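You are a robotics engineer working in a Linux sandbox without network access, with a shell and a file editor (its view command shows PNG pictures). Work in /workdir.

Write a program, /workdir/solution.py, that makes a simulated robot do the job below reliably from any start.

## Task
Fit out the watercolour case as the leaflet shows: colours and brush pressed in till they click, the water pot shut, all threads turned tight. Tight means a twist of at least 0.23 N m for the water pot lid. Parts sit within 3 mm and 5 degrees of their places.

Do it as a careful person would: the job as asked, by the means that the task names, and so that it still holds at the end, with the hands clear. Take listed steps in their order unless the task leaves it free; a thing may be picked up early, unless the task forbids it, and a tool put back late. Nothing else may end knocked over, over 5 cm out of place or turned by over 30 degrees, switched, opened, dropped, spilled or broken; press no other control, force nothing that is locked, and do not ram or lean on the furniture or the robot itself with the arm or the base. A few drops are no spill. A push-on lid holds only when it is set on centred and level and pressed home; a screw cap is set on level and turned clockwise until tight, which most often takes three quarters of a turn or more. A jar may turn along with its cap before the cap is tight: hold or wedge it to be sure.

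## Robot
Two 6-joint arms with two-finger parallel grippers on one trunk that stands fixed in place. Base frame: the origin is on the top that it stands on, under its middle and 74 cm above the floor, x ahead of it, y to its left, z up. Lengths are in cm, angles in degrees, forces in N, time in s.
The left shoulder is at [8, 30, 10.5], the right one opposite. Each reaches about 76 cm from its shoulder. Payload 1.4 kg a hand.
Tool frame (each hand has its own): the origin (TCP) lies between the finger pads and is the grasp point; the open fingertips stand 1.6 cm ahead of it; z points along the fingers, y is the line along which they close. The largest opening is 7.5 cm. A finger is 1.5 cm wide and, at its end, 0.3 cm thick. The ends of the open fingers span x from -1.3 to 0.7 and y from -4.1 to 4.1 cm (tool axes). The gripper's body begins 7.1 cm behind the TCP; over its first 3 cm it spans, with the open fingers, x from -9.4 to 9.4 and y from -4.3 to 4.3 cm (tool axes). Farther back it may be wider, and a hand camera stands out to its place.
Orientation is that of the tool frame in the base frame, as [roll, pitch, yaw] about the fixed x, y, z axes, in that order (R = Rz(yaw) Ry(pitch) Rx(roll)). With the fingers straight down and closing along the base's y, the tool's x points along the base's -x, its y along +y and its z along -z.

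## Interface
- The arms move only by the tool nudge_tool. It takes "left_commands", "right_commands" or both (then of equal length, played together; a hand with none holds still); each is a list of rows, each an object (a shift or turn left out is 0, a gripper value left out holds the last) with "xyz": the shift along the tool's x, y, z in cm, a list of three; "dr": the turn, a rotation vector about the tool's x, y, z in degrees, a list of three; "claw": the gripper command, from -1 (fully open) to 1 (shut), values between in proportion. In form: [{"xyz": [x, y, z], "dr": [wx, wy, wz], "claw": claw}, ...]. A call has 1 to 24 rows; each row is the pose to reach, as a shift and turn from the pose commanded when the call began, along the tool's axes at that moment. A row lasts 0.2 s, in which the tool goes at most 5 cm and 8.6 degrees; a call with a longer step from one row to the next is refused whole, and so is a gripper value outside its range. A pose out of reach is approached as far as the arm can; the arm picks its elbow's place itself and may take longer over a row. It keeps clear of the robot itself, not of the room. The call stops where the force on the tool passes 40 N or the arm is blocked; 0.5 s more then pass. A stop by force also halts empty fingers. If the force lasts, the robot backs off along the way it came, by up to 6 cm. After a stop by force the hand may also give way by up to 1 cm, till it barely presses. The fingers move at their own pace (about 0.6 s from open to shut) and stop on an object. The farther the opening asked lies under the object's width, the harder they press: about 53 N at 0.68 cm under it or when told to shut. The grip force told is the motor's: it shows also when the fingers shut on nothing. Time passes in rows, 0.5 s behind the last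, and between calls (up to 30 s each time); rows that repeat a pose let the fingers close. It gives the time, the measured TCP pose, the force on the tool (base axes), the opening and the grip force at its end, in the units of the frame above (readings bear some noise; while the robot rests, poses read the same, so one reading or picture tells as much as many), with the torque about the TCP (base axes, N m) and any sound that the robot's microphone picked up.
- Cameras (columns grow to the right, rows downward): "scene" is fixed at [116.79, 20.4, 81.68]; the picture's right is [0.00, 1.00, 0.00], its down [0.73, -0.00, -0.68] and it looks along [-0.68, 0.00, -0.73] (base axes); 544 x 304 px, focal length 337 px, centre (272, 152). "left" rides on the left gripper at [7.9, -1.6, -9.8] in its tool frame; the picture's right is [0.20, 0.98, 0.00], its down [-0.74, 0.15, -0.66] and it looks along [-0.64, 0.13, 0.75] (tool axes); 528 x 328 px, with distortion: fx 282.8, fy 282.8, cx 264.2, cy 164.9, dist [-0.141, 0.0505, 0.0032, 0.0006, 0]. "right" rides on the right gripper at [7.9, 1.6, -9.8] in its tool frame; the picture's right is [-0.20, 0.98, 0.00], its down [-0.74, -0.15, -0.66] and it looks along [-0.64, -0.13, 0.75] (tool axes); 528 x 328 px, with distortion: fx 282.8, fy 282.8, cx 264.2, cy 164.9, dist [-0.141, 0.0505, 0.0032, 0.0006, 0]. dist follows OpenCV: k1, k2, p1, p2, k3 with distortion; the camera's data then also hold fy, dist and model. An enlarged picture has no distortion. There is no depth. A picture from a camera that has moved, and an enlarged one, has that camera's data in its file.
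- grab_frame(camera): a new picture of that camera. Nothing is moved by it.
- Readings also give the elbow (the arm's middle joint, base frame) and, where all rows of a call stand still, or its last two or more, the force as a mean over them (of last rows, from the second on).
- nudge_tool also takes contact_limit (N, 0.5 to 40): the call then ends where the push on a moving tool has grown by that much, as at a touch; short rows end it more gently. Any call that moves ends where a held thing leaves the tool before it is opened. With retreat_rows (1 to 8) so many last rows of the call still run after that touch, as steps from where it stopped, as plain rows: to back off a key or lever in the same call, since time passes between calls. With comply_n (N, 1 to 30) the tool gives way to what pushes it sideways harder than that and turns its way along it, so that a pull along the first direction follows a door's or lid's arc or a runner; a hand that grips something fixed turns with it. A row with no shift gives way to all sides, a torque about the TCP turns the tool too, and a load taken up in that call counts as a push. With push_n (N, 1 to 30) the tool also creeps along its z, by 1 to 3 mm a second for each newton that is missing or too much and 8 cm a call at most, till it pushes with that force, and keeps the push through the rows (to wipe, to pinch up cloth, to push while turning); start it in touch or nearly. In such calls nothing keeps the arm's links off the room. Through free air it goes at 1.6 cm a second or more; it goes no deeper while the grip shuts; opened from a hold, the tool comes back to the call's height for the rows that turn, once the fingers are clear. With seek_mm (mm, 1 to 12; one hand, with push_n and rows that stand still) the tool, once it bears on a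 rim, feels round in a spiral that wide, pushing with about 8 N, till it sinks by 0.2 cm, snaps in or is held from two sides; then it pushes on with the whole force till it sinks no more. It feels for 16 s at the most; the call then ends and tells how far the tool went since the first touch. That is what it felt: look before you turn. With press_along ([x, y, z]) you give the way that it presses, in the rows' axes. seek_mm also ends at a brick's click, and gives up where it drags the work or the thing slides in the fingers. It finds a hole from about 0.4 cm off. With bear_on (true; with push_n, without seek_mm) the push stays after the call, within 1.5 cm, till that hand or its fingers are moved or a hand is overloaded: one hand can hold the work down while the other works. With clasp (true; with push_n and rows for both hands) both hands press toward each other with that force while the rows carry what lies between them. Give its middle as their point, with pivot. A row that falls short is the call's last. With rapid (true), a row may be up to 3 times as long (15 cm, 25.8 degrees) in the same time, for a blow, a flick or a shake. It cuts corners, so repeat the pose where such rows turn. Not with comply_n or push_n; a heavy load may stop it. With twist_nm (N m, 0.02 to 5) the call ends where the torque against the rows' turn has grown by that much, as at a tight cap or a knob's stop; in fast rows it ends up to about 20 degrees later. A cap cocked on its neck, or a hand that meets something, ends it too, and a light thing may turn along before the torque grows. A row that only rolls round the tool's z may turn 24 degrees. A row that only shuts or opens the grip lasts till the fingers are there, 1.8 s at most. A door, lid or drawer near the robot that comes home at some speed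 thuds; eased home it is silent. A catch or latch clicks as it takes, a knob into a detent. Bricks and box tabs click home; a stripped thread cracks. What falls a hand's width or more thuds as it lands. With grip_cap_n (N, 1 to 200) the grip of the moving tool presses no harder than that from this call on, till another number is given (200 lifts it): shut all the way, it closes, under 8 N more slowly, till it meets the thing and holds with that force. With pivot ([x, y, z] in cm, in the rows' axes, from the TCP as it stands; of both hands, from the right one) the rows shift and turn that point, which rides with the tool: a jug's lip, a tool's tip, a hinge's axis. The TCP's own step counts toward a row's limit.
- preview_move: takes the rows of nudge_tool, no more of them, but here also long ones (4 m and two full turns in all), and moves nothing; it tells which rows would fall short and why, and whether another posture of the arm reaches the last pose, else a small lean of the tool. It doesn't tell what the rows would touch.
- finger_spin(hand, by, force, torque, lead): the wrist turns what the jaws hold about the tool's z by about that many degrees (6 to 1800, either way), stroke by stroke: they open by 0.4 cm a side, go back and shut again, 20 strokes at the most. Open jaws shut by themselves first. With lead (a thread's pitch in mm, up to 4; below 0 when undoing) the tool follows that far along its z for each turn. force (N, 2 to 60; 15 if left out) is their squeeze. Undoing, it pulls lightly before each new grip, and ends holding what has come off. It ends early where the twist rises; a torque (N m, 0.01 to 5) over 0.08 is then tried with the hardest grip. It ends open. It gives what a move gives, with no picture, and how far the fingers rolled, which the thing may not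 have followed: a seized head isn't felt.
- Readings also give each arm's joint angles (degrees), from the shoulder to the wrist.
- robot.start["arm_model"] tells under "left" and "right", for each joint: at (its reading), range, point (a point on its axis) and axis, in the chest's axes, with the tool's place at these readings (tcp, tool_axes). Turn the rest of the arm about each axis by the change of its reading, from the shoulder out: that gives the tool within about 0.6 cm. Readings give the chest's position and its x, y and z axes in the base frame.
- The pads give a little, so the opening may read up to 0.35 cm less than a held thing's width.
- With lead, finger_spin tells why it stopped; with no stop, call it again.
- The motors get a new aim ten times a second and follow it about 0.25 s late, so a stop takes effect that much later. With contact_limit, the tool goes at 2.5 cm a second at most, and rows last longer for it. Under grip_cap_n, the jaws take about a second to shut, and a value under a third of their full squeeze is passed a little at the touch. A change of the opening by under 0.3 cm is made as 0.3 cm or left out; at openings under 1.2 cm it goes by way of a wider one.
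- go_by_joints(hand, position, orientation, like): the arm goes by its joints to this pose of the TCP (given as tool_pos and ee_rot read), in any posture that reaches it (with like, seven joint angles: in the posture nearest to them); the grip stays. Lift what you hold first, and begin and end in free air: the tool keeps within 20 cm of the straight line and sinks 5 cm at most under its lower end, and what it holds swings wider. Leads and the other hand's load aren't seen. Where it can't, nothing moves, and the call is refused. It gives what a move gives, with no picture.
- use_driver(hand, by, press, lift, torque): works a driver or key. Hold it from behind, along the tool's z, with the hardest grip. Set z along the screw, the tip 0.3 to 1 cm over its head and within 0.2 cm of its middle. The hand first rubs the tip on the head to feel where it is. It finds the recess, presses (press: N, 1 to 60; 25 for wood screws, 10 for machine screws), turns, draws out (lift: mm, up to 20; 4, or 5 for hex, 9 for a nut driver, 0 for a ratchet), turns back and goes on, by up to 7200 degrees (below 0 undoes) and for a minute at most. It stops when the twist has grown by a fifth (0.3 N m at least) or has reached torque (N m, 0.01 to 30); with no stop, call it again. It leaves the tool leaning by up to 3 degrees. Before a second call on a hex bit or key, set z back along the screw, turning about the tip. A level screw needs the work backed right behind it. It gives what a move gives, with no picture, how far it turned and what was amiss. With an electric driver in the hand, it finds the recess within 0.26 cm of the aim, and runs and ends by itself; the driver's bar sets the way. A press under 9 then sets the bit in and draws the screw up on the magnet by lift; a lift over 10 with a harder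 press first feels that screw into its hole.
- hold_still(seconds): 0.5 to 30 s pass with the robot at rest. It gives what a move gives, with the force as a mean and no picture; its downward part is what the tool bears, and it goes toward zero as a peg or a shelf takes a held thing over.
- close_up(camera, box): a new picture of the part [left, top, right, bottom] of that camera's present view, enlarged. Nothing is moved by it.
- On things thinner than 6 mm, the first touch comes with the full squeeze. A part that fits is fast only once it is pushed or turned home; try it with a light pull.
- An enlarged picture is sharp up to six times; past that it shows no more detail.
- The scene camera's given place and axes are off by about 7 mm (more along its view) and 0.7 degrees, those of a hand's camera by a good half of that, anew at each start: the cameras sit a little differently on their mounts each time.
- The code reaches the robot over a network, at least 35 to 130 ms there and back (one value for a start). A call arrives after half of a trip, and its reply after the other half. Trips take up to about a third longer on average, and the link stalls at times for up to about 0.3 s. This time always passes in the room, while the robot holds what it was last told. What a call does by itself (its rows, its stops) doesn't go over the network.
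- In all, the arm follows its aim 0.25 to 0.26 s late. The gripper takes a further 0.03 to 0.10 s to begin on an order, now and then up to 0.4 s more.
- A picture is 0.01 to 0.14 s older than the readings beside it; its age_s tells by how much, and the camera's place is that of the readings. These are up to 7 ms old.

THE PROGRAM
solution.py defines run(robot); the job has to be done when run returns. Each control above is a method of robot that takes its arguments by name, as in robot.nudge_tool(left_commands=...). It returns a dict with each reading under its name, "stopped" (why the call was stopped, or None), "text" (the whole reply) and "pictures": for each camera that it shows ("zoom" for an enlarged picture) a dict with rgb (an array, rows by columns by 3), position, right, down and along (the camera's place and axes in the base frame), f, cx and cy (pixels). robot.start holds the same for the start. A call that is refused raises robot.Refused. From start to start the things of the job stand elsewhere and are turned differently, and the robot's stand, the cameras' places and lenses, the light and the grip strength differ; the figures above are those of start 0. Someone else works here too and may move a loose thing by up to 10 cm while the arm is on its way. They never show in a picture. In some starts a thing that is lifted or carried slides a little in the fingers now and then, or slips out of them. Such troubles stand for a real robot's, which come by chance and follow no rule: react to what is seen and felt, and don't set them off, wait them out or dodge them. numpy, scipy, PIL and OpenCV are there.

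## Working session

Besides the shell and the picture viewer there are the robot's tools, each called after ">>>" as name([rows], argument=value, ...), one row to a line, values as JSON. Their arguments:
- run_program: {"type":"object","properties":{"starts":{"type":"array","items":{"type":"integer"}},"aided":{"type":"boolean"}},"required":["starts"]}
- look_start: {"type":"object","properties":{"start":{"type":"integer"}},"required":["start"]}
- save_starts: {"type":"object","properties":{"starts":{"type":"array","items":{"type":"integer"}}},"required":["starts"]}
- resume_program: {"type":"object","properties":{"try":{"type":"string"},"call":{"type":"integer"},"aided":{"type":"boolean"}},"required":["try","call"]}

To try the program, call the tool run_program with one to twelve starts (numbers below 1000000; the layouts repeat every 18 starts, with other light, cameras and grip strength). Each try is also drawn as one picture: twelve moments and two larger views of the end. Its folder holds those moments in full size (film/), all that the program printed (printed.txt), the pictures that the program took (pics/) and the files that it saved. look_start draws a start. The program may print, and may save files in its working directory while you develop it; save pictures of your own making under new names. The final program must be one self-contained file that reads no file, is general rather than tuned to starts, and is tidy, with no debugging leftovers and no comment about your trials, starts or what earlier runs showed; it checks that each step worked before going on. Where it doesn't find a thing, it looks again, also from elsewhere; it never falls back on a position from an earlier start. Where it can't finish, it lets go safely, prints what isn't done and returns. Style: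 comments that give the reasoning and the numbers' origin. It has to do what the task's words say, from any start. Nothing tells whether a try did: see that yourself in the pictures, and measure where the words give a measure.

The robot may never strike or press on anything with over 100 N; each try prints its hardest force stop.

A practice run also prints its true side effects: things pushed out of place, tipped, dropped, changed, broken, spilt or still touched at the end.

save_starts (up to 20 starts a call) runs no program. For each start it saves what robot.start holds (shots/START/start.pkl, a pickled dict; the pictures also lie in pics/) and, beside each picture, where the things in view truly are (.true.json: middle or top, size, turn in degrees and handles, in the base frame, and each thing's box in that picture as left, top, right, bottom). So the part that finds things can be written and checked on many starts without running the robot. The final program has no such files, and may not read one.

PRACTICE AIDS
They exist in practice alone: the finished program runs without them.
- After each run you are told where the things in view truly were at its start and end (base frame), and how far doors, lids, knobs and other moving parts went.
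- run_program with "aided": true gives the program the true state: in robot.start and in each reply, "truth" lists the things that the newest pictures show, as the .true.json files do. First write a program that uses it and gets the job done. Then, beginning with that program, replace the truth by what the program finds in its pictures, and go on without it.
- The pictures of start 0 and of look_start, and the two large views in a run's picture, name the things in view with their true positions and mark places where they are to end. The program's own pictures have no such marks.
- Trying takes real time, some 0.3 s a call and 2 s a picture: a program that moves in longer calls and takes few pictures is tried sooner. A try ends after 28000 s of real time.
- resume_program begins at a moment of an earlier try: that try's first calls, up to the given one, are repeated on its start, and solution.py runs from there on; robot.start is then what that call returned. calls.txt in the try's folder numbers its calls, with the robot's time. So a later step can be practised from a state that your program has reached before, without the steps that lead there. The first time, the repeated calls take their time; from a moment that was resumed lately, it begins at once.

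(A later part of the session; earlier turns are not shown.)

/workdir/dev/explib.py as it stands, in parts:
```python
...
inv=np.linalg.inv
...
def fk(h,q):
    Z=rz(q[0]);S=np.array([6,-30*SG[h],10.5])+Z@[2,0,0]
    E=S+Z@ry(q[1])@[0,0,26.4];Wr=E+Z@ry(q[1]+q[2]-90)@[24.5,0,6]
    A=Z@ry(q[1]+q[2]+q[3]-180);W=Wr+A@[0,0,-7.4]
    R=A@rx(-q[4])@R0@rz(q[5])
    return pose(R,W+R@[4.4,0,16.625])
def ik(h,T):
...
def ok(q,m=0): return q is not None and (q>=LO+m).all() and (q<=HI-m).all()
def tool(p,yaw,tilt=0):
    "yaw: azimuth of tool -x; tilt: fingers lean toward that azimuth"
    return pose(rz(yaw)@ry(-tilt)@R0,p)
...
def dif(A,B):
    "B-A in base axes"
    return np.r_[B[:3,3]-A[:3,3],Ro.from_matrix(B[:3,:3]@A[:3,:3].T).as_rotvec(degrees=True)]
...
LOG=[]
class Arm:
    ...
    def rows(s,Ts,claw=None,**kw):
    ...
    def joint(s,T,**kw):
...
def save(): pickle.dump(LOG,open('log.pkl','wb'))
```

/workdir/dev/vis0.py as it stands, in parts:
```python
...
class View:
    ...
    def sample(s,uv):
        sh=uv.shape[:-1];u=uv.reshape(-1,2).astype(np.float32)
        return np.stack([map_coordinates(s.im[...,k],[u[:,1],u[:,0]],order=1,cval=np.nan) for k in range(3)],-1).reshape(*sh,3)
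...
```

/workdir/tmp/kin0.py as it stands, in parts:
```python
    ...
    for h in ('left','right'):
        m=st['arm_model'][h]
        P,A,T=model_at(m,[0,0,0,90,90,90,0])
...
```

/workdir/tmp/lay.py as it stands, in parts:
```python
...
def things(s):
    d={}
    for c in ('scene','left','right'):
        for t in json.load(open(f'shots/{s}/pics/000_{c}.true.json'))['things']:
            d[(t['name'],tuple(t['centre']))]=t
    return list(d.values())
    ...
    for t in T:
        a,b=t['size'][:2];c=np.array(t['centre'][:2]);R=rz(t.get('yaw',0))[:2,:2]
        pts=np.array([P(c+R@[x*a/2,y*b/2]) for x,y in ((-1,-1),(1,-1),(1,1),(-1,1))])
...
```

View /workdir/tmp/m0.png

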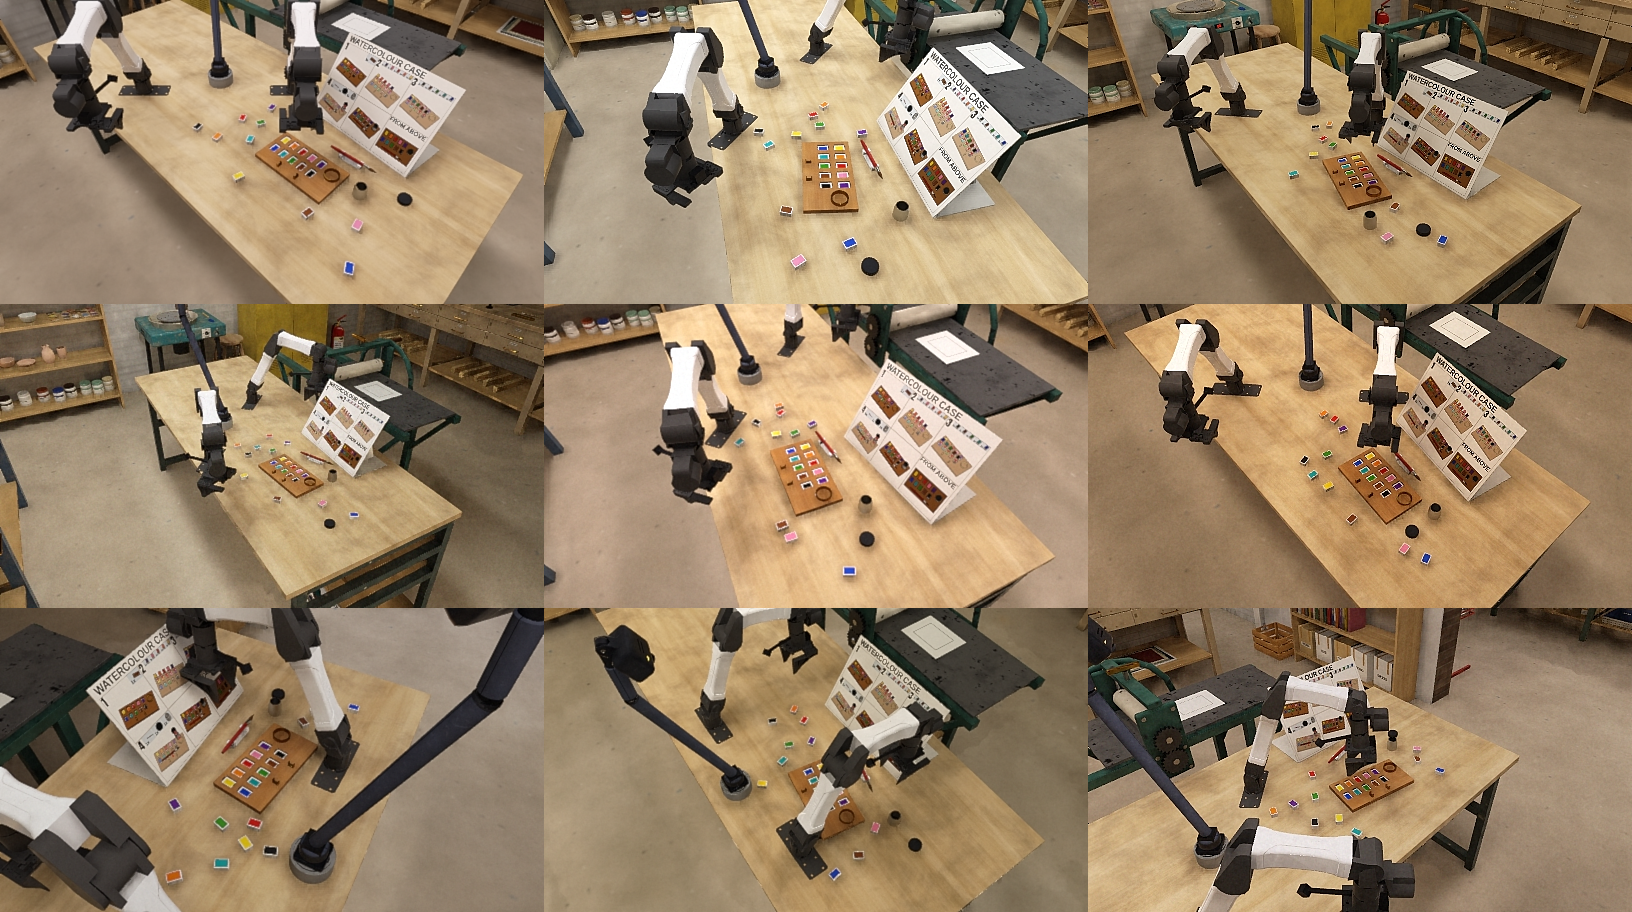

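View /workdir/tmp/m1.png

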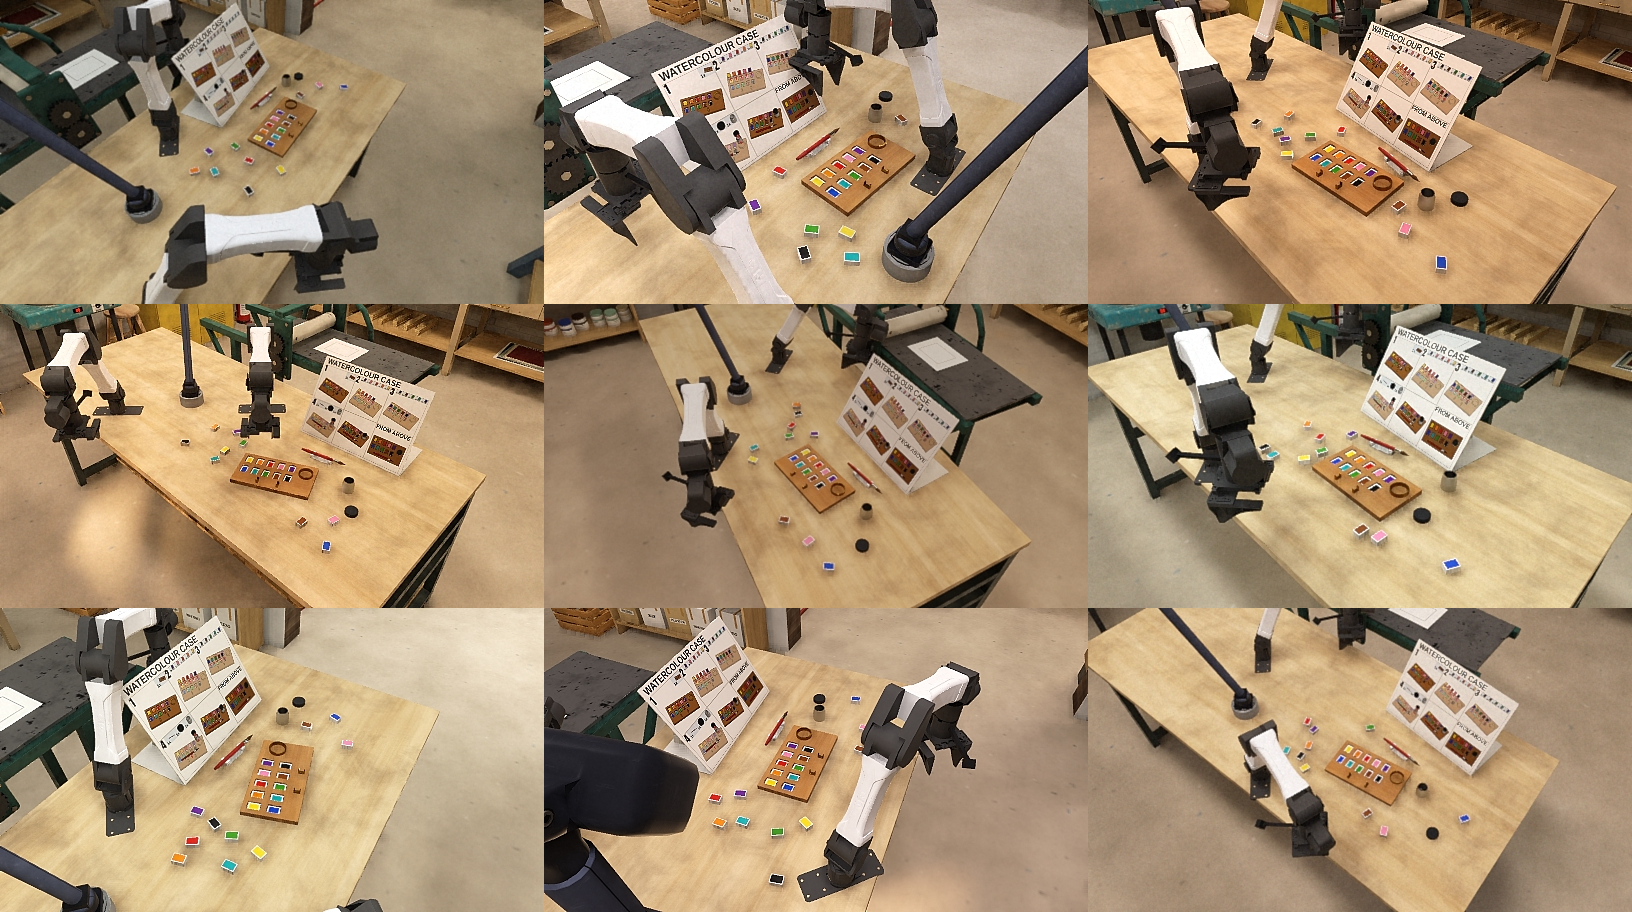

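```bash
cd /workdir; python3 - <<'E'
import json
for c in ('scene',):
    for t in json.load(open(f'shots/0/pics/000_{c}.true.json'))['things']:
        if 'block' not in t['name']: print(t)
E
sed -i "s/        a,b=t\['size'\]/        if 'size' not in t: continue\n        a,b=t['size']/" tmp/lay.py
./py tmp/lay.py 0 1 2 3 4 5 6 7 8; cp tmp/a.png tmp/l0.png; ./py tmp/lay.py 9 10 11 12 13 14 15 16 17; cp tmp/a.png tmp/l1.png
```

```text
{'name': 'watercolour case', 'centre': [46.6, 30.1, 1.5], 'size': [27.0, 15.0, 3.0], 'yaw': 45.0, 'tilt': 0, 'foot_top_z': [0.0, 3.0], 'box': [255, 132, 350, 205]}
{'name': 'water pot', 'centre': [57.9, 46.5, 2.2], 'size': [4.0, 4.0, 4.4], 'yaw': 51.0, 'tilt': 0, 'foot_top_z': [0.0, 4.4], 'box': [352, 181, 368, 200]}
{'name': 'water pot lid', 'centre': [59.9, 59.4, 0.7], 'size': [4.2, 4.2, 1.4], 'yaw': -116.0, 'tilt': 0, 'foot_top_z': [0.0, 1.4], 'box': [397, 192, 413, 207]}
{'name': 'travel brush', 'centre': [45.1, 46.8, 1.8], 'size': [17.3, 1.2, 1.2], 'yaw': 47.0, 'tilt': 0, 'foot_top_z': [1.2, 2.4], 'box': [330, 145, 376, 173]}
{'name': 'brush rest', 'centre': [44.6, 46.3, 0.9], 'size': [8.2, 2.4, 1.7], 'yaw': 47.0, 'tilt': 0, 'foot_top_z': [0.0, 1.7], 'box': [338, 151, 364, 170]}
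{'name': 'watercolour leaflet', 'centre': [29.2, 56.3, 13.3], 'size': [42.0, 19.3, 26.5], 'yaw': 39.0, 'tilt': 0, 'foot_top_z': [0.0, 26.5], 'box': [317, 32, 466, 178]}
```

View /workdir/tmp/l0.png

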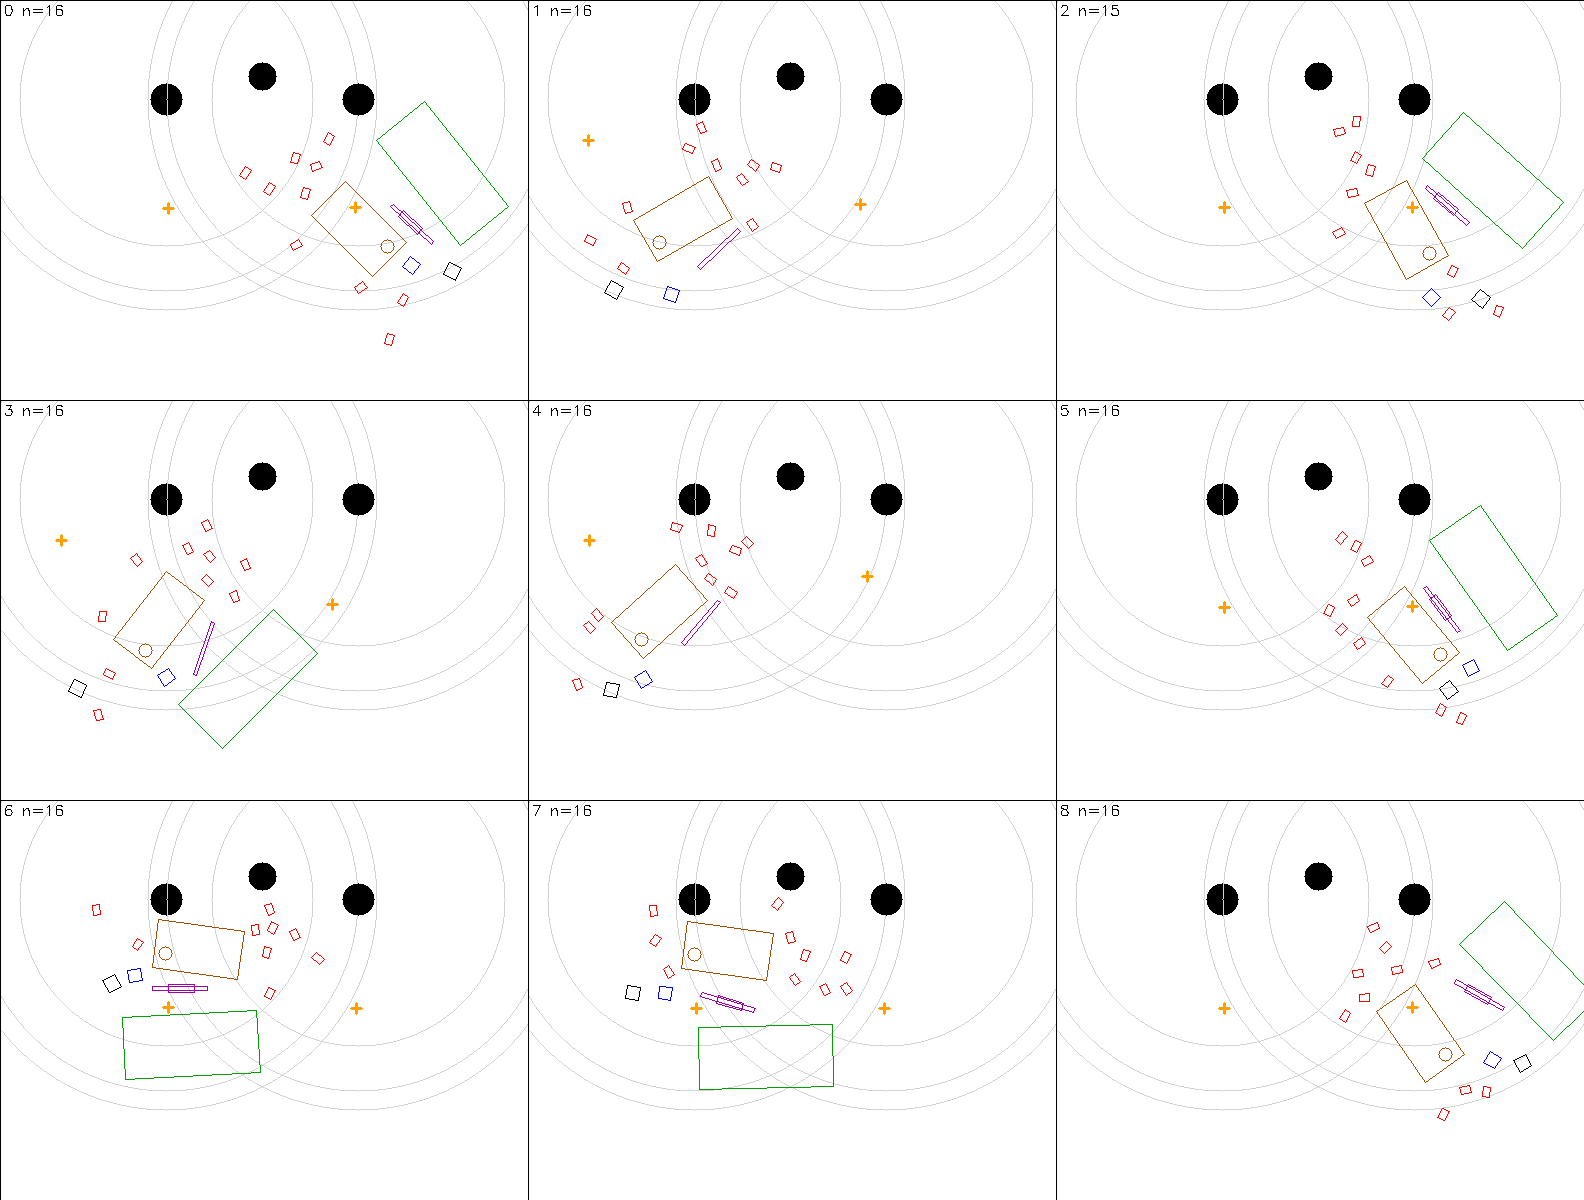

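View /workdir/tmp/l1.png

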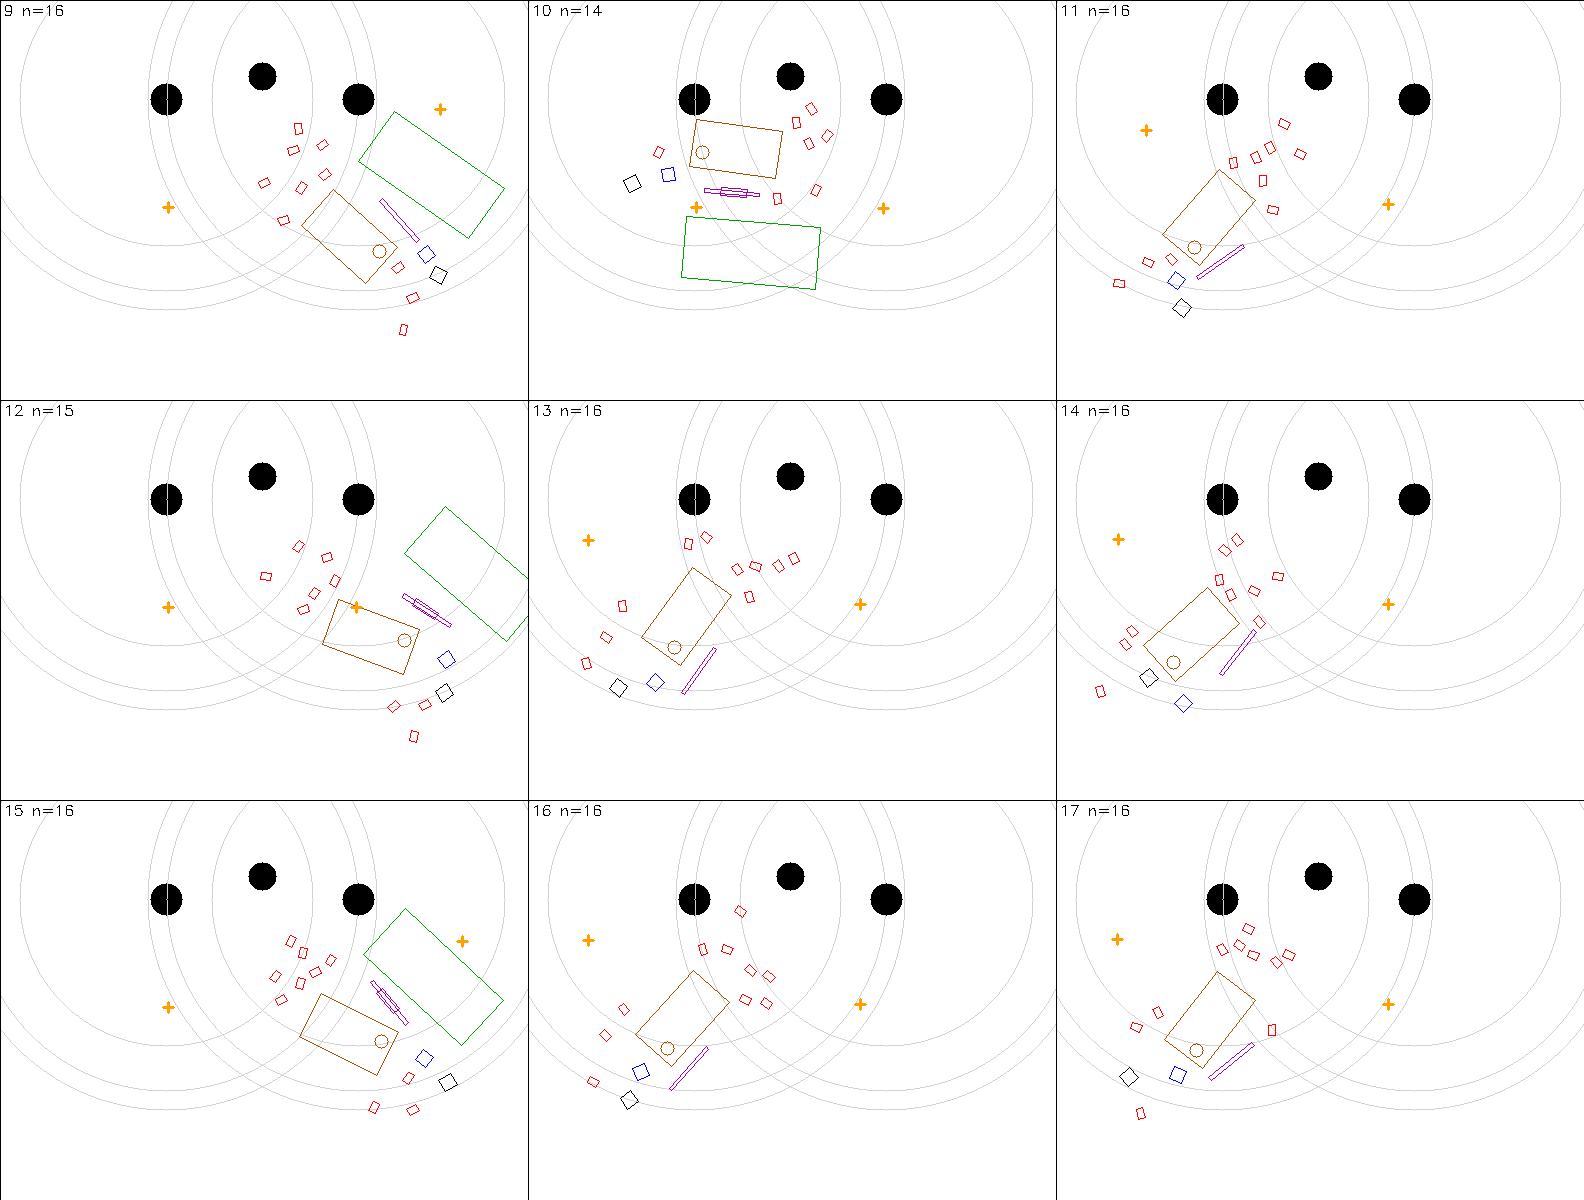

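```bash
cd /workdir; ./py tmp/f1.py >/dev/null; ls runs/009_start0/pics runs/009_start0/film
```

```text
runs/009_start0/film:
00_0s.png
01_5s.png
02_16s.png
03_24s.png
04_30s.png
05_42s.png
06_47s.png
07_59s.png
08_65s.png
09_70s.png
10_82s.png
11_82s.png

runs/009_start0/pics:
000_left.json
000_left.png
000_right.json
000_right.png
000_scene.json
000_scene.png
003_left.json
003_left.png
004_zoom.json
004_zoom.png
006_left.json
006_left.png
008_left.json
008_left.png
009_zoom.json
009_zoom.png
010_zoom.json
010_zoom.png
017_right.json
017_right.png
021_right.json
021_right.png
024_right.json
024_right.png
026_right.json
026_right.png
032_left.json
032_left.png
040_left.json
040_left.png
```

View /workdir/tmp/a.png

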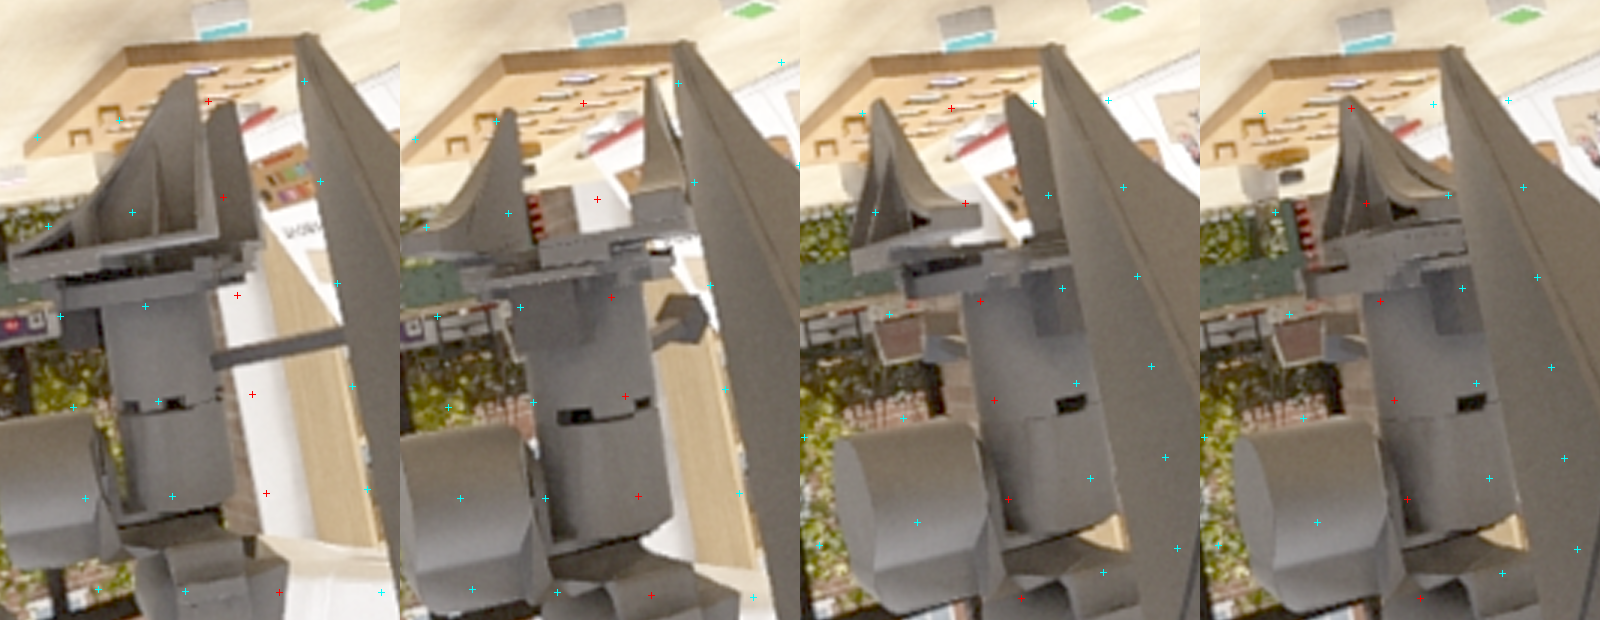

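```bash
cd /workdir; cat > dev/e4.py <<'E'
def run(robot):
    a=Arm(robot,'right')
    a.joint(tool([28,-30,12],0,0))
    def prev(T):
        q=ik('right',T)
        if not ok(q): return 'k'
        q0=ik('right',a.cmd);rows=[]
        for t in np.linspace(0,1,9)[1:]:
            D=inv(a.cmd)@fk('right',q0+(q-q0)*t)
            rows.append({'xyz':[float(x) for x in D[:3,3]],'dr':[float(x) for x in Ro.from_matrix(D[:3,:3]).as_rotvec(degrees=True)]})
        r=robot.preview_move(right_commands=rows)
        s=r.get('right hand would fall short')
        LOG.append(('prev',T,q,r['text']))
        return 'X' if s and 'no' != str(s)[:2].lower() else '.'
    for yaw in (0,45,90,-45,-90):
        for tilt in (0,-20,15):
            print(yaw,tilt,''.join(prev(tool([6+r,-30,2.2],yaw,tilt)) for r in (8,10,12,14,17,20)))
    print(LOG[-1][3][-300:])
    # settling
    rng=np.random.default_rng(0)
    D=np.array([.5,1.6,1.1,1.4,1.3,1.])
    for k in range(10):
        T=tool([rng.uniform(25,46),rng.uniform(-40,-20),6],rng.uniform(-40,40),rng.uniform(0,15));qd=ik('right',T)
        if not ok(qd,4): continue
        U=T.copy();U[2,3]+=3;a.joint(U)
        out=[];last=np.zeros(6)
        for i in range(7):
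            q=ik('right',a.T);e=qd-q;c=ik('right',a.cmd);s=np.sign(e)
            mv=np.abs(e)>[.06,.08,.08,.15,.15,.3]
            c=np.where(mv,np.where(s==last,c+e,qd+s*D*.8),c);last=np.where(mv,s,last)
            c0=ik('right',a.cmd)
            a.rows([fk('right',c0+(c-c0)*t) for t in (.5,1)])
            d=dif(T,a.T);out.append('%.1f/%.1f'%(10*np.linalg.norm(d[:3]),np.linalg.norm(d[3:])))
            LOG.append(('settle',k,i,qd,c,ik('right',a.T)))
        print(' '.join(out))
    save()
E
cat dev/explib.py dev/e4.py > solution.py
```

```text
(no output)
```

>>> run_program(starts=[0])

```text
start 0: the program ran to its end; ended at 90 s after 171 calls; force stops 0; side effects: none; picture: runs/010_start0/film.png
truly, at the start (base frame, cm): watercolour case middle [46.6, 30.1, 1.5], turned 45.0 degrees; water pot middle [57.9, 46.5, 2.2], turned 51.0 degrees; watercolour block middle [51.6, 10.6, 0.8], turned 32.0 degrees; watercolour block middle [34.1, 2.2, 0.8], turned 56.0 degrees; watercolour block middle [24.4, 10.3, 0.8], turned 75.0 degrees; watercolour block middle [68.8, 44.0, 0.8], turned 57.0 degrees; watercolour block middle [18.4, 20.9, 0.8], turned 61.0 degrees; watercolour block middle [81.0, 39.8, 0.8], turned 73.0 degrees; watercolour block middle [35.4, 13.5, 0.8], turned 72.0 degrees; watercolour block middle [27.0, 16.9, 0.8], turned 21.0 degrees; watercolour block middle [64.9, 30.8, 0.8], turned 37.0 degrees; watercolour block middle [29.0, -5.3, 0.8], turned 57.0 degrees; water pot lid middle [59.9, 59.4, 0.7], turned -116.0 degrees; travel brush middle [45.1, 46.8, 1.8], turned 47.0 degrees; brush rest middle [44.6, 46.3, 0.9], turned 47.0 degrees; watercolour leaflet middle [29.2, 56.3, 13.3], turned 39.0 degrees
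truly, at the end (base frame, cm): watercolour case middle [46.6, 30.1, 1.5], turned 45.0 degrees; water pot middle [57.9, 46.5, 2.2], turned 51.0 degrees; watercolour block middle [51.6, 10.6, 0.8], turned 32.0 degrees; watercolour block middle [34.1, 2.2, 0.8], turned 56.0 degrees; watercolour block middle [24.4, 10.3, 0.8], turned 75.0 degrees; watercolour block middle [68.8, 44.0, 0.8], turned 57.0 degrees; watercolour block middle [18.4, 20.9, 0.8], turned 61.0 degrees; watercolour block middle [81.0, 39.8, 0.8], turned 73.0 degrees; watercolour block middle [35.4, 13.5, 0.8], turned 72.0 degrees; watercolour block middle [27.0, 16.9, 0.8], turned 21.0 degrees; watercolour block middle [64.9, 30.8, 0.8], turned 37.0 degrees; watercolour block middle [29.0, -5.3, 0.8], turned 57.0 degrees; water pot lid middle [59.9, 59.4, 0.7], turned -116.0 degrees; travel brush middle [45.1, 46.8, 1.8], turned 47.0 degrees; brush rest middle [44.6, 46.3, 0.9], turned 47.0 degrees; watercolour leaflet middle [29.2, 56.3, 13.3], turned 39.0 degrees
0 0 XXXX..
0 -20 XXX...
0 15 XXXXX.
45 0 XXX...
45 -20 XXX...
45 15 XXX...
90 0 XXX...
90 -20 XXX...
90 15 XXX...
-45 0 X.....
-45 -20 ......
-45 15 XX....
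-90 0 XXX...
-90 -20 XXX...
-90 15 XXX...
every row is in reach
5.4/1.5 3.2/0.4 1.5/0.4 1.1/0.4 1.5/0.2 1.2/0.4 2.3/0.3
5.5/1.2 2.8/0.1 1.6/0.3 1.8/0.3 1.3/0.3 2.3/0.4 1.6/0.4
4.4/1.4 3.2/0.6 0.9/0.2 1.0/0.2 1.0/0.2 1.6/0.3 2.3/0.3
6.9/1.5 2.0/0.4 1.3/0.2 1.6/0.3 1.3/0.1 1.5/0.3 0.8/0.1
7.1/1.9 2.4/0.8 0.9/0.4 1.6/0.2 1.4/0.3 1.4/0.1 0.7/0.3
7.2/2.0 2.6/1.0 2.5/0.4 1.8/0.5 1.3/0.5 0.9/0.3 2.3/0.5
7.9/1.8 2.3/0.6 2.1/0.6 1.8/0.4 1.5/0.2 1.2/0.1 1.2/0.2
6.2/1.6 2.4/0.3 1.9/0.3 1.3/0.3 1.4/0.4 0.6/0.2 1.6/0.5
6.1/1.6 1.8/0.2 0.9/0.4 1.4/0.3 0.3/0.3 1.9/0.3 2.5/0.7
6.0/1.7 3.3/0.6 2.4/0.7 1.6/0.3 2.9/0.5 3.1/0.7 0.9/0.3
```

```bash
cd /workdir; cat > tmp/s1.py <<'E'
from dev.explib import *
L=pickle.load(open('runs/010_start0/log.pkl','rb'))
import re
seen=set()
for l in L:
    if l[0]=='prev' and 'every row' not in l[3]:
        t=re.sub(r'[-\d.]+','#',l[3])
        if t not in seen and len(seen)<4: seen.add(t);print(l[1][:3,3],l[2],l[3][-420:])
for l in L:
    if l[0]=='settle' and l[1] in (0,5,9): print(l[1],l[2],'err',l[3]-l[5],'lag',l[4]-l[5])
st=pickle.load(open('shots/0/start.pkl','rb'));print(st['arm_model']['right'])
E
./py tmp/s1.py
```

```text
[ 14.  -30.    2.2] [  0.   -31.81 151.    60.81  -0.    -0.  ] right hand would fall short: row 5, 6, 7, 8 (row 5: the arm would meet the robot's body; short by 0.7 cm and 0.0 degrees; no clear posture reaches the last pose from here)
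[ 16.  -30.    2.2] [  0.   -25.85 148.18  57.67  -0.    -0.  ] right hand would fall short: row 6, 7, 8 (row 6: the arm would meet the robot's body; short by 1.9 cm and 0.0 degrees; no clear posture reaches the last pose from here; it does with the tool turned by [-21.0, 21.0, 0.0] degrees about the base axes)
[ 20.  -30.    2.2] [  0.   -15.05 141.6   53.45  -0.    -0.  ] right hand would fall short: row 7, 8 (row 7: the arm would meet the robot's body; short by 0.7 cm and 0.0 degrees; no clear posture reaches the last pose from here; it does with the tool turned by [-11.0, 11.0, 0.0] degrees about the base axes)
[ 18.  -30.    2.2] [  0.     2.41 133.99  63.6   -0.    -0.  ] right hand would fall short: row 8 (row 8: the arm would meet the robot's body; short by 0.3 cm and 0.0 degrees; no clear posture reaches the last pose from here; it does with the tool turned by [-14.0, 0.0, 5.0] degrees about the base axes)
0 0 err [-0.08 -0.35 -0.18 -0.9   0.12  0.24] lag [-0.48  0.93  0.7  -2.02  1.16  1.04]
0 1 err [-0.1  -0.28 -0.06  0.7  -0.06  0.12] lag [-0.58 -1.56 -0.94 -1.32  0.98  0.92]
0 2 err [-0.06 -0.02 -0.08  0.41 -0.15  0.06] lag [-0.65 -1.57 -0.96  1.53  0.89  0.86]
0 3 err [ 0.19 -0.02 -0.06 -0.14  0.11 -0.08] lag [-0.45 -1.58 -0.94  1.39 -0.93  0.72]
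0 4 err [-0.14 -0.04  0.01 -0.2   0.11 -0.12] lag [ 0.26 -1.59 -0.87  1.34 -0.93  0.68]
0 5 err [ 0.15  0.02  0.11  0.09  0.11 -0.12] lag [-0.25 -1.53 -0.77 -1.03 -0.93  0.68]
0 6 err [-0.1   0.07 -0.47  0.22  0.2  -0.08] lag [ 0.3  -1.48  0.41 -0.9  -0.84  0.72]
5 0 err [-0.1  -0.62 -0.27 -1.05 -0.12 -0.38] lag [-0.5   0.66  0.61 -2.17 -1.16 -1.18]
5 1 err [-0.01  0.41 -0.22  0.77 -0.02  0.34] lag [-0.51 -0.87 -1.1  -1.4  -1.06 -0.84]
5 2 err [ 0.15 -0.55 -0.15  0.28  0.09  0.03] lag [-0.35  0.73 -1.26  1.4  -0.95  0.83]
5 3 err [-0.2   0.5  -0.06  0.09  0.08 -0.1 ] lag [ 0.2  -0.78 -1.31  1.49 -0.96  0.7 ]
5 4 err [ 0.05 -0.47  0.06  0.01  0.05 -0.26] lag [-0.35  0.81 -1.19  1.42 -0.99  0.54]
5 5 err [ 0.09  0.09  0.12 -0.03  0.08 -0.17] lag [-0.31 -1.19 -1.14  1.37 -0.96  0.63]
5 6 err [-0.17 -0.22 -0.16 -0.08  0.15 -0.18] lag [ 0.23  1.06  0.72  1.32 -0.89  0.62]
9 0 err [ 0.06 -0.38 -0.15 -1.03 -0.24 -0.52] lag [ 0.46  0.9   0.73 -2.15 -1.28 -1.32]
9 1 err [ 0.07 -0.26  0.02  0.71  0.29  0.33] lag [ 0.53 -1.54 -0.86 -1.44 -0.98 -1.  ]
9 2 err [-0.16  0.14  0.08  0.37 -0.1   0.2 ] lag [ 0.37 -1.4  -0.8   1.49  0.94  1.  ]
9 3 err [ 0.17 -0.05  0.1  -0.05 -0.21  0.05] lag [-0.23  1.23 -0.78  1.44  0.83  0.85]
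9 4 err [-0.18 -0.04 -0.31 -0.08  0.15 -0.19] lag [ 0.22  1.24  0.57  1.41 -0.89  0.61]
9 5 err [ 0.15 -0.19 -0.2  -0.27 -0.12 -0.15] lag [-0.25  1.09 -1.08  1.23  0.92  0.65]
9 6 err [-0.14 -0.1  -0.05 -0.08 -0.19 -0.16] lag [ 0.26 -1.38 -1.13 -1.2   0.85  0.64]
{'at': [0.59, 25.63, 0.0, 73.65, 80.77, 88.85, 0.44], 'range': [[-148.0, 173.0], [-88.0, 118.0], [0.0, 0.0], [2.0, 175.0], [-88.0, 88.0], [2.0, 178.0], [-118.0, 118.0]], 'point': [[6.0, -30.0, -4.09], [8.0, -29.98, 0.0], [8.0, -29.98, 0.0], [19.42, -29.86, 23.81], [44.56, -29.6, 25.78], [48.51, -29.56, 18.37], [44.55, -29.53, 14.85]], 'axis': [[0.0, 0.0, 1.0], [-0.0103, 0.9999, 0.0], [0.0, 0.0, 0.0], [-0.0103, 0.9999, 0.0], [-0.0103, 0.9999, 0.0], [-0.9999, -0.0103, 0.0009], [-0.0011, 0.0201, -0.9998]], 'slides': [False, False, False, False, False, False, False], 'tcp': [40.14, -29.28, 1.76], 'tool_axes': [[-1.0, -0.0027, 0.0011], [-0.0026, 0.9998, 0.0201], [-0.0011, 0.0201, -0.9998]]}
```

```bash
mkdir -p /workdir/src; cd /workdir; cat > src/a_geometry.py <<'E'
import itertools

import cv2
import numpy as np
from scipy.ndimage import gaussian_filter1d, map_coordinates
from scipy.optimize import least_squares, linear_sum_assignment
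from scipy.spatial.transform import Rotation

# ======================================================================================
# Geometry. Lengths are in cm, angles in degrees; a pose is a 4x4 matrix, and most of the
# helpers also take stacks of them.
# ======================================================================================

inv, norm = np.linalg.inv, np.linalg.norm
UP = np.array([0.0, 0.0, 1.0])


class Trouble(Exception):
    """A step did not work; the message says which."""


def rot(axis, angle):
    """Rotation about the x, y or z axis (0, 1, 2)."""
    c, s = np.cos(np.radians(angle)), np.sin(np.radians(angle))
    i, j = (axis + 1) % 3, (axis + 2) % 3
    R = np.zeros(np.shape(angle) + (3, 3))
    R[..., axis, axis] = 1
    R[..., i, i], R[..., j, j], R[..., j, i], R[..., i, j] = c, c, s, -s
    return R


def pose(R=np.eye(3), p=(0, 0, 0)):
    T = np.zeros(np.broadcast_shapes(np.shape(R)[:-2], np.shape(p)[:-1]) + (4, 4))
    T[..., :3, :3], T[..., :3, 3], T[..., 3, 3] = R, p, 1
    return T


def level(x, y, z=0.0, yaw=0.0):
    """An upright pose."""
    return pose(rot(2, yaw), np.stack(np.broadcast_arrays(x, y, z), -1))


def twist(x):
    """The pose of a shift x[:3] and a rotation vector x[3:6]."""
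    return pose(cv2.Rodrigues(np.radians(np.asarray(x[3:6], float)))[0], x[:3])


def untwist(T):
    return np.r_[T[:3, 3], Rotation.from_matrix(T[:3, :3]).as_rotvec(degrees=True)]


def carry(T, points):
    """Points (n, 3) or one point of the frame T, in the frame that T is given in."""
    points = np.asarray(points, float)
    if points.ndim == 1:
        return T[..., :3, :3] @ points + T[..., :3, 3]
    return points @ np.swapaxes(T[..., :3, :3], -1, -2) + T[..., None, :3, 3]


def shifted(T, by):
    return pose(T[..., :3, :3], T[..., :3, 3] + by)


def between(A, B, parts):
    """Poses at these parts of the straight way from A to B."""
    turn = Rotation.from_matrix(B[:3, :3] @ A[:3, :3].T).as_rotvec()
    parts = np.asarray(parts, float)[:, None]
    return pose(Rotation.from_rotvec(turn * parts).as_matrix() @ A[:3, :3],
                A[:3, 3] + (B[:3, 3] - A[:3, 3]) * parts)


def bearing(v):
    return np.degrees(np.arctan2(v[..., 1], v[..., 0]))


def yaw_of(T):
    return bearing(T[..., :3, 0])


def lean_of(T):
    return np.degrees(np.arccos(np.clip(T[..., 2, 2], -1, 1)))


def wrap(angle, period=360):
    return (angle + period / 2) % period - period / 2


def heading(angle):
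    return rot(2, angle)[..., 0]


def grid(*axes):
    """All combinations of the values, as one flat array for each axis."""
    return [a.ravel() for a in np.meshgrid(*(np.asarray(a, float) for a in axes), indexing="ij")]


# The arm's links and joint ranges, as robot.start["arm_model"] gives them. The six joints are
# counted so that both arms share one model: waist, shoulder, elbow, wrist pitch, yaw and roll.
MIRROR = {"left": -1, "right": 1}
WAIST = {"left": np.array([6.0, 30.0, 10.5]), "right": np.array([6.0, -30.0, 10.5])}
SHOULDER, UPPER_ARM, FOREARM = np.array([2.0, 0, 0]), 26.4, np.array([24.5, 0, 6.0])
WRIST_LINK, WRIST_TO_TCP = np.array([0, 0, -7.4]), np.array([4.4, 0, 16.625])
LOWEST = np.array([-148, -88, 13.8, -88, -88, -118])  # at 13.8 the elbow is straight
HIGHEST = np.array([148, 118, 175, 88, 88, 118])
FINGERS_DOWN = np.diag([-1.0, 1.0, -1.0])


def tool(point, azimuth, tilt=0.0, roll=0.0):
    """A tool pose: the fingers lean by tilt toward azimuth. At roll 0 they close along a level
    line and the camera rides on the side away from azimuth."""
    return pose(rot(2, azimuth) @ rot(1, -np.asarray(tilt)) @ FINGERS_DOWN @ rot(2, roll), point)


def links(side, q):
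    """Shoulder, elbow and wrist points, and the tool pose, at the joint angles q."""
    q = np.moveaxis(np.asarray(q, float), -1, 0)
    waist = rot(2, q[0])
    shoulder = WAIST[side] + waist @ SHOULDER
    elbow = shoulder + waist @ rot(1, q[1]) @ (UP * UPPER_ARM)
    wrist = elbow + waist @ rot(1, q[1] + q[2] - 90) @ FOREARM
    pitched = waist @ rot(1, q[1] + q[2] + q[3] - 180)
    R = pitched @ rot(0, -q[4]) @ FINGERS_DOWN @ rot(2, q[5])
    return shoulder, elbow, wrist, pose(R, wrist + pitched @ WRIST_LINK + R @ WRIST_TO_TCP)


def forward(side, q):
    return links(side, q)[3]


def inverse(side, T):
    """The joint angles for a tool pose, elbow up; NaN where the arm is too short."""
    R = T[..., :3, :3]
    w = T[..., :3, 3] - R @ WRIST_TO_TCP - WAIST[side]
    waist = bearing(w)
    B = rot(2, -waist) @ R @ FINGERS_DOWN
    pitch = np.degrees(np.arctan2(B[..., 0, 2], B[..., 2, 2]))
    yaw = np.degrees(np.arcsin(np.clip(B[..., 1, 2], -1, 1)))
    roll = -np.degrees(np.arctan2(B[..., 1, 0], B[..., 1, 1]))
    w = (rot(2, -waist) @ w[..., None])[..., 0] - SHOULDER - rot(1, pitch) @ WRIST_LINK
    a, b = UPPER_ARM, norm(FOREARM)
    cosine = ((w ** 2).sum(-1) - a * a - b * b) / (2 * a * b)
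    bend = np.arccos(np.where(np.abs(cosine) <= 1, cosine, np.nan))
    shoulder = np.degrees(np.arctan2(w[..., 0], w[..., 2])
                          - np.arctan2(b * np.sin(bend), a + b * np.cos(bend)))
    elbow = np.degrees(bend + np.arctan2(FOREARM[2], FOREARM[0]))
    return np.stack([waist, shoulder, elbow, pitch + 180 - shoulder - elbow, yaw, roll], -1)


def leeway(q):
    """How far the nearest joint is from the end of its range; negative when out of reach."""
    return np.nan_to_num(np.minimum(q - LOWEST, HIGHEST - q), nan=-99).min(-1)
E
cat > tmp/t1.py <<'E'
exec(open('src/a_geometry.py').read())
import pickle,json,cv2
from dev import explib as X
from dev.vis0 import View,wr
from tmp.lay import things
rng=np.random.default_rng(0)
q=rng.uniform([-100,-30,30,-80,-80,-110],[100,80,150,80,80,110],(5,6))
print(np.abs(forward('left',q)-np.array([X.fk('left',a) for a in q])).max(),np.abs(inverse('left',forward('left',q))-q).max())
L=pickle.load(open('runs/006_start0/log.pkl','rb'))
ims=[]
for s in (1,6,11,15):
    st=pickle.load(open(f'shots/{s}/start.pkl','rb'));v=View(st['pictures']['scene'])
    t=[t for t in things(s) if 'leaflet' in t['name']][0];print(s,t)
    if 'size' not in t: continue
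    T=level(*t['centre'][:2],0,t['yaw'])@pose(rot(0,-27),(0,-9.65,0))
    X_,Y_=np.meshgrid(np.arange(-25,25,.07),np.arange(34,-4,-.07))
    im=np.nan_to_num(v.sample(v.pix(carry(inv(v.T)@T,np.stack([X_,X_*0,Y_],-1).reshape(-1,3)).reshape(*X_.shape,3)))).astype(np.uint8).copy()
    for x in range(-21,22,7):
        for y in range(0,31,5): cv2.drawMarker(im,(int((x+25)/.07),int((34-y)/.07)),(255,0,255),0,7)
    ims.append(im)
wr(np.hstack(ims))
E
./py tmp/t1.py
```

```text
0.0 360.0Traceback (most recent call last):
  File "/workdir/tmp/t1.py", line 13, in <module>
    t=[t for t in things(s) if 'leaflet' in t['name']][0];print(s,t)
      ~~~~~~~~~~~~~~~~~~~~~~~~~~~~~~~~~~~~~~~~~~~~~~~~^^^
IndexError: list index out of range
```

View /workdir/tmp/a.png

```text
The path /workdir/tmp/a.png does not exist. Please provide a valid path.
```

```bash
cd /workdir; sed -i 's/return np.stack(\[waist, shoulder, elbow, pitch + 180 - shoulder - elbow, yaw, roll\], -1)/return np.stack([waist, shoulder, elbow, wrap(pitch + 180 - shoulder - elbow), yaw, roll], -1)/' src/a_geometry.py; python3 - <<'E'
import json
print([t for t in json.load(open('shots/1/pics/000_scene.true.json'))['things'] if 'size' not in t])
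E
sed -i 's/for s in (1,6,11,15)/for s in (0,6,5,15)/; s/wr(np.hstack(ims))/wr(np.vstack([np.hstack(ims[:2]),np.hstack(ims[2:])]))/' tmp/t1.py; ./py tmp/t1.py
```

```text
[{'name': 'etching press drive gear', 'centre': [44.0, 36.9, 7.0], 'moves': 'turns', 'axis': [0.71, 0.71, 0.0], 'pivot': [44.0, 36.9, 7.0], 'now': 0.0, 'shut_open': [0.0, 360.0], 'box': [356, 44, 371, 65]}, {'name': 'etching press roller', 'centre': [59.1, 52.0, 16.3], 'moves': 'turns', 'axis': [0.71, 0.71, 0.0], 'pivot': [60.1, 53.0, 16.3], 'now': 0.0, 'shut_open': [0.0, 360.0], 'box': [366, 10, 460, 43]}]
0.0 4.973799150320701e-14
0 {'name': 'watercolour leaflet', 'centre': [29.2, 56.3, 13.3], 'size': [42.0, 19.3, 26.5], 'yaw': 39.0, 'tilt': 0, 'foot_top_z': [0.0, 26.5]}
6 {'name': 'watercolour leaflet', 'centre': [51.5, -22.2, 13.3], 'size': [42.0, 19.3, 26.5], 'yaw': -87.0, 'tilt': 0, 'foot_top_z': [0.0, 26.5], 'box': [126, 21, 535, 338]}
5 {'name': 'watercolour leaflet', 'centre': [30.6, 54.8, 13.3], 'size': [42.0, 19.3, 26.5], 'yaw': 35.0, 'tilt': 0, 'foot_top_z': [0.0, 26.5]}
15 {'name': 'watercolour leaflet', 'centre': [30.4, 53.5, 13.3], 'size': [42.0, 19.3, 26.5], 'yaw': 47.0, 'tilt': 0, 'foot_top_z': [0.0, 26.5]}
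```

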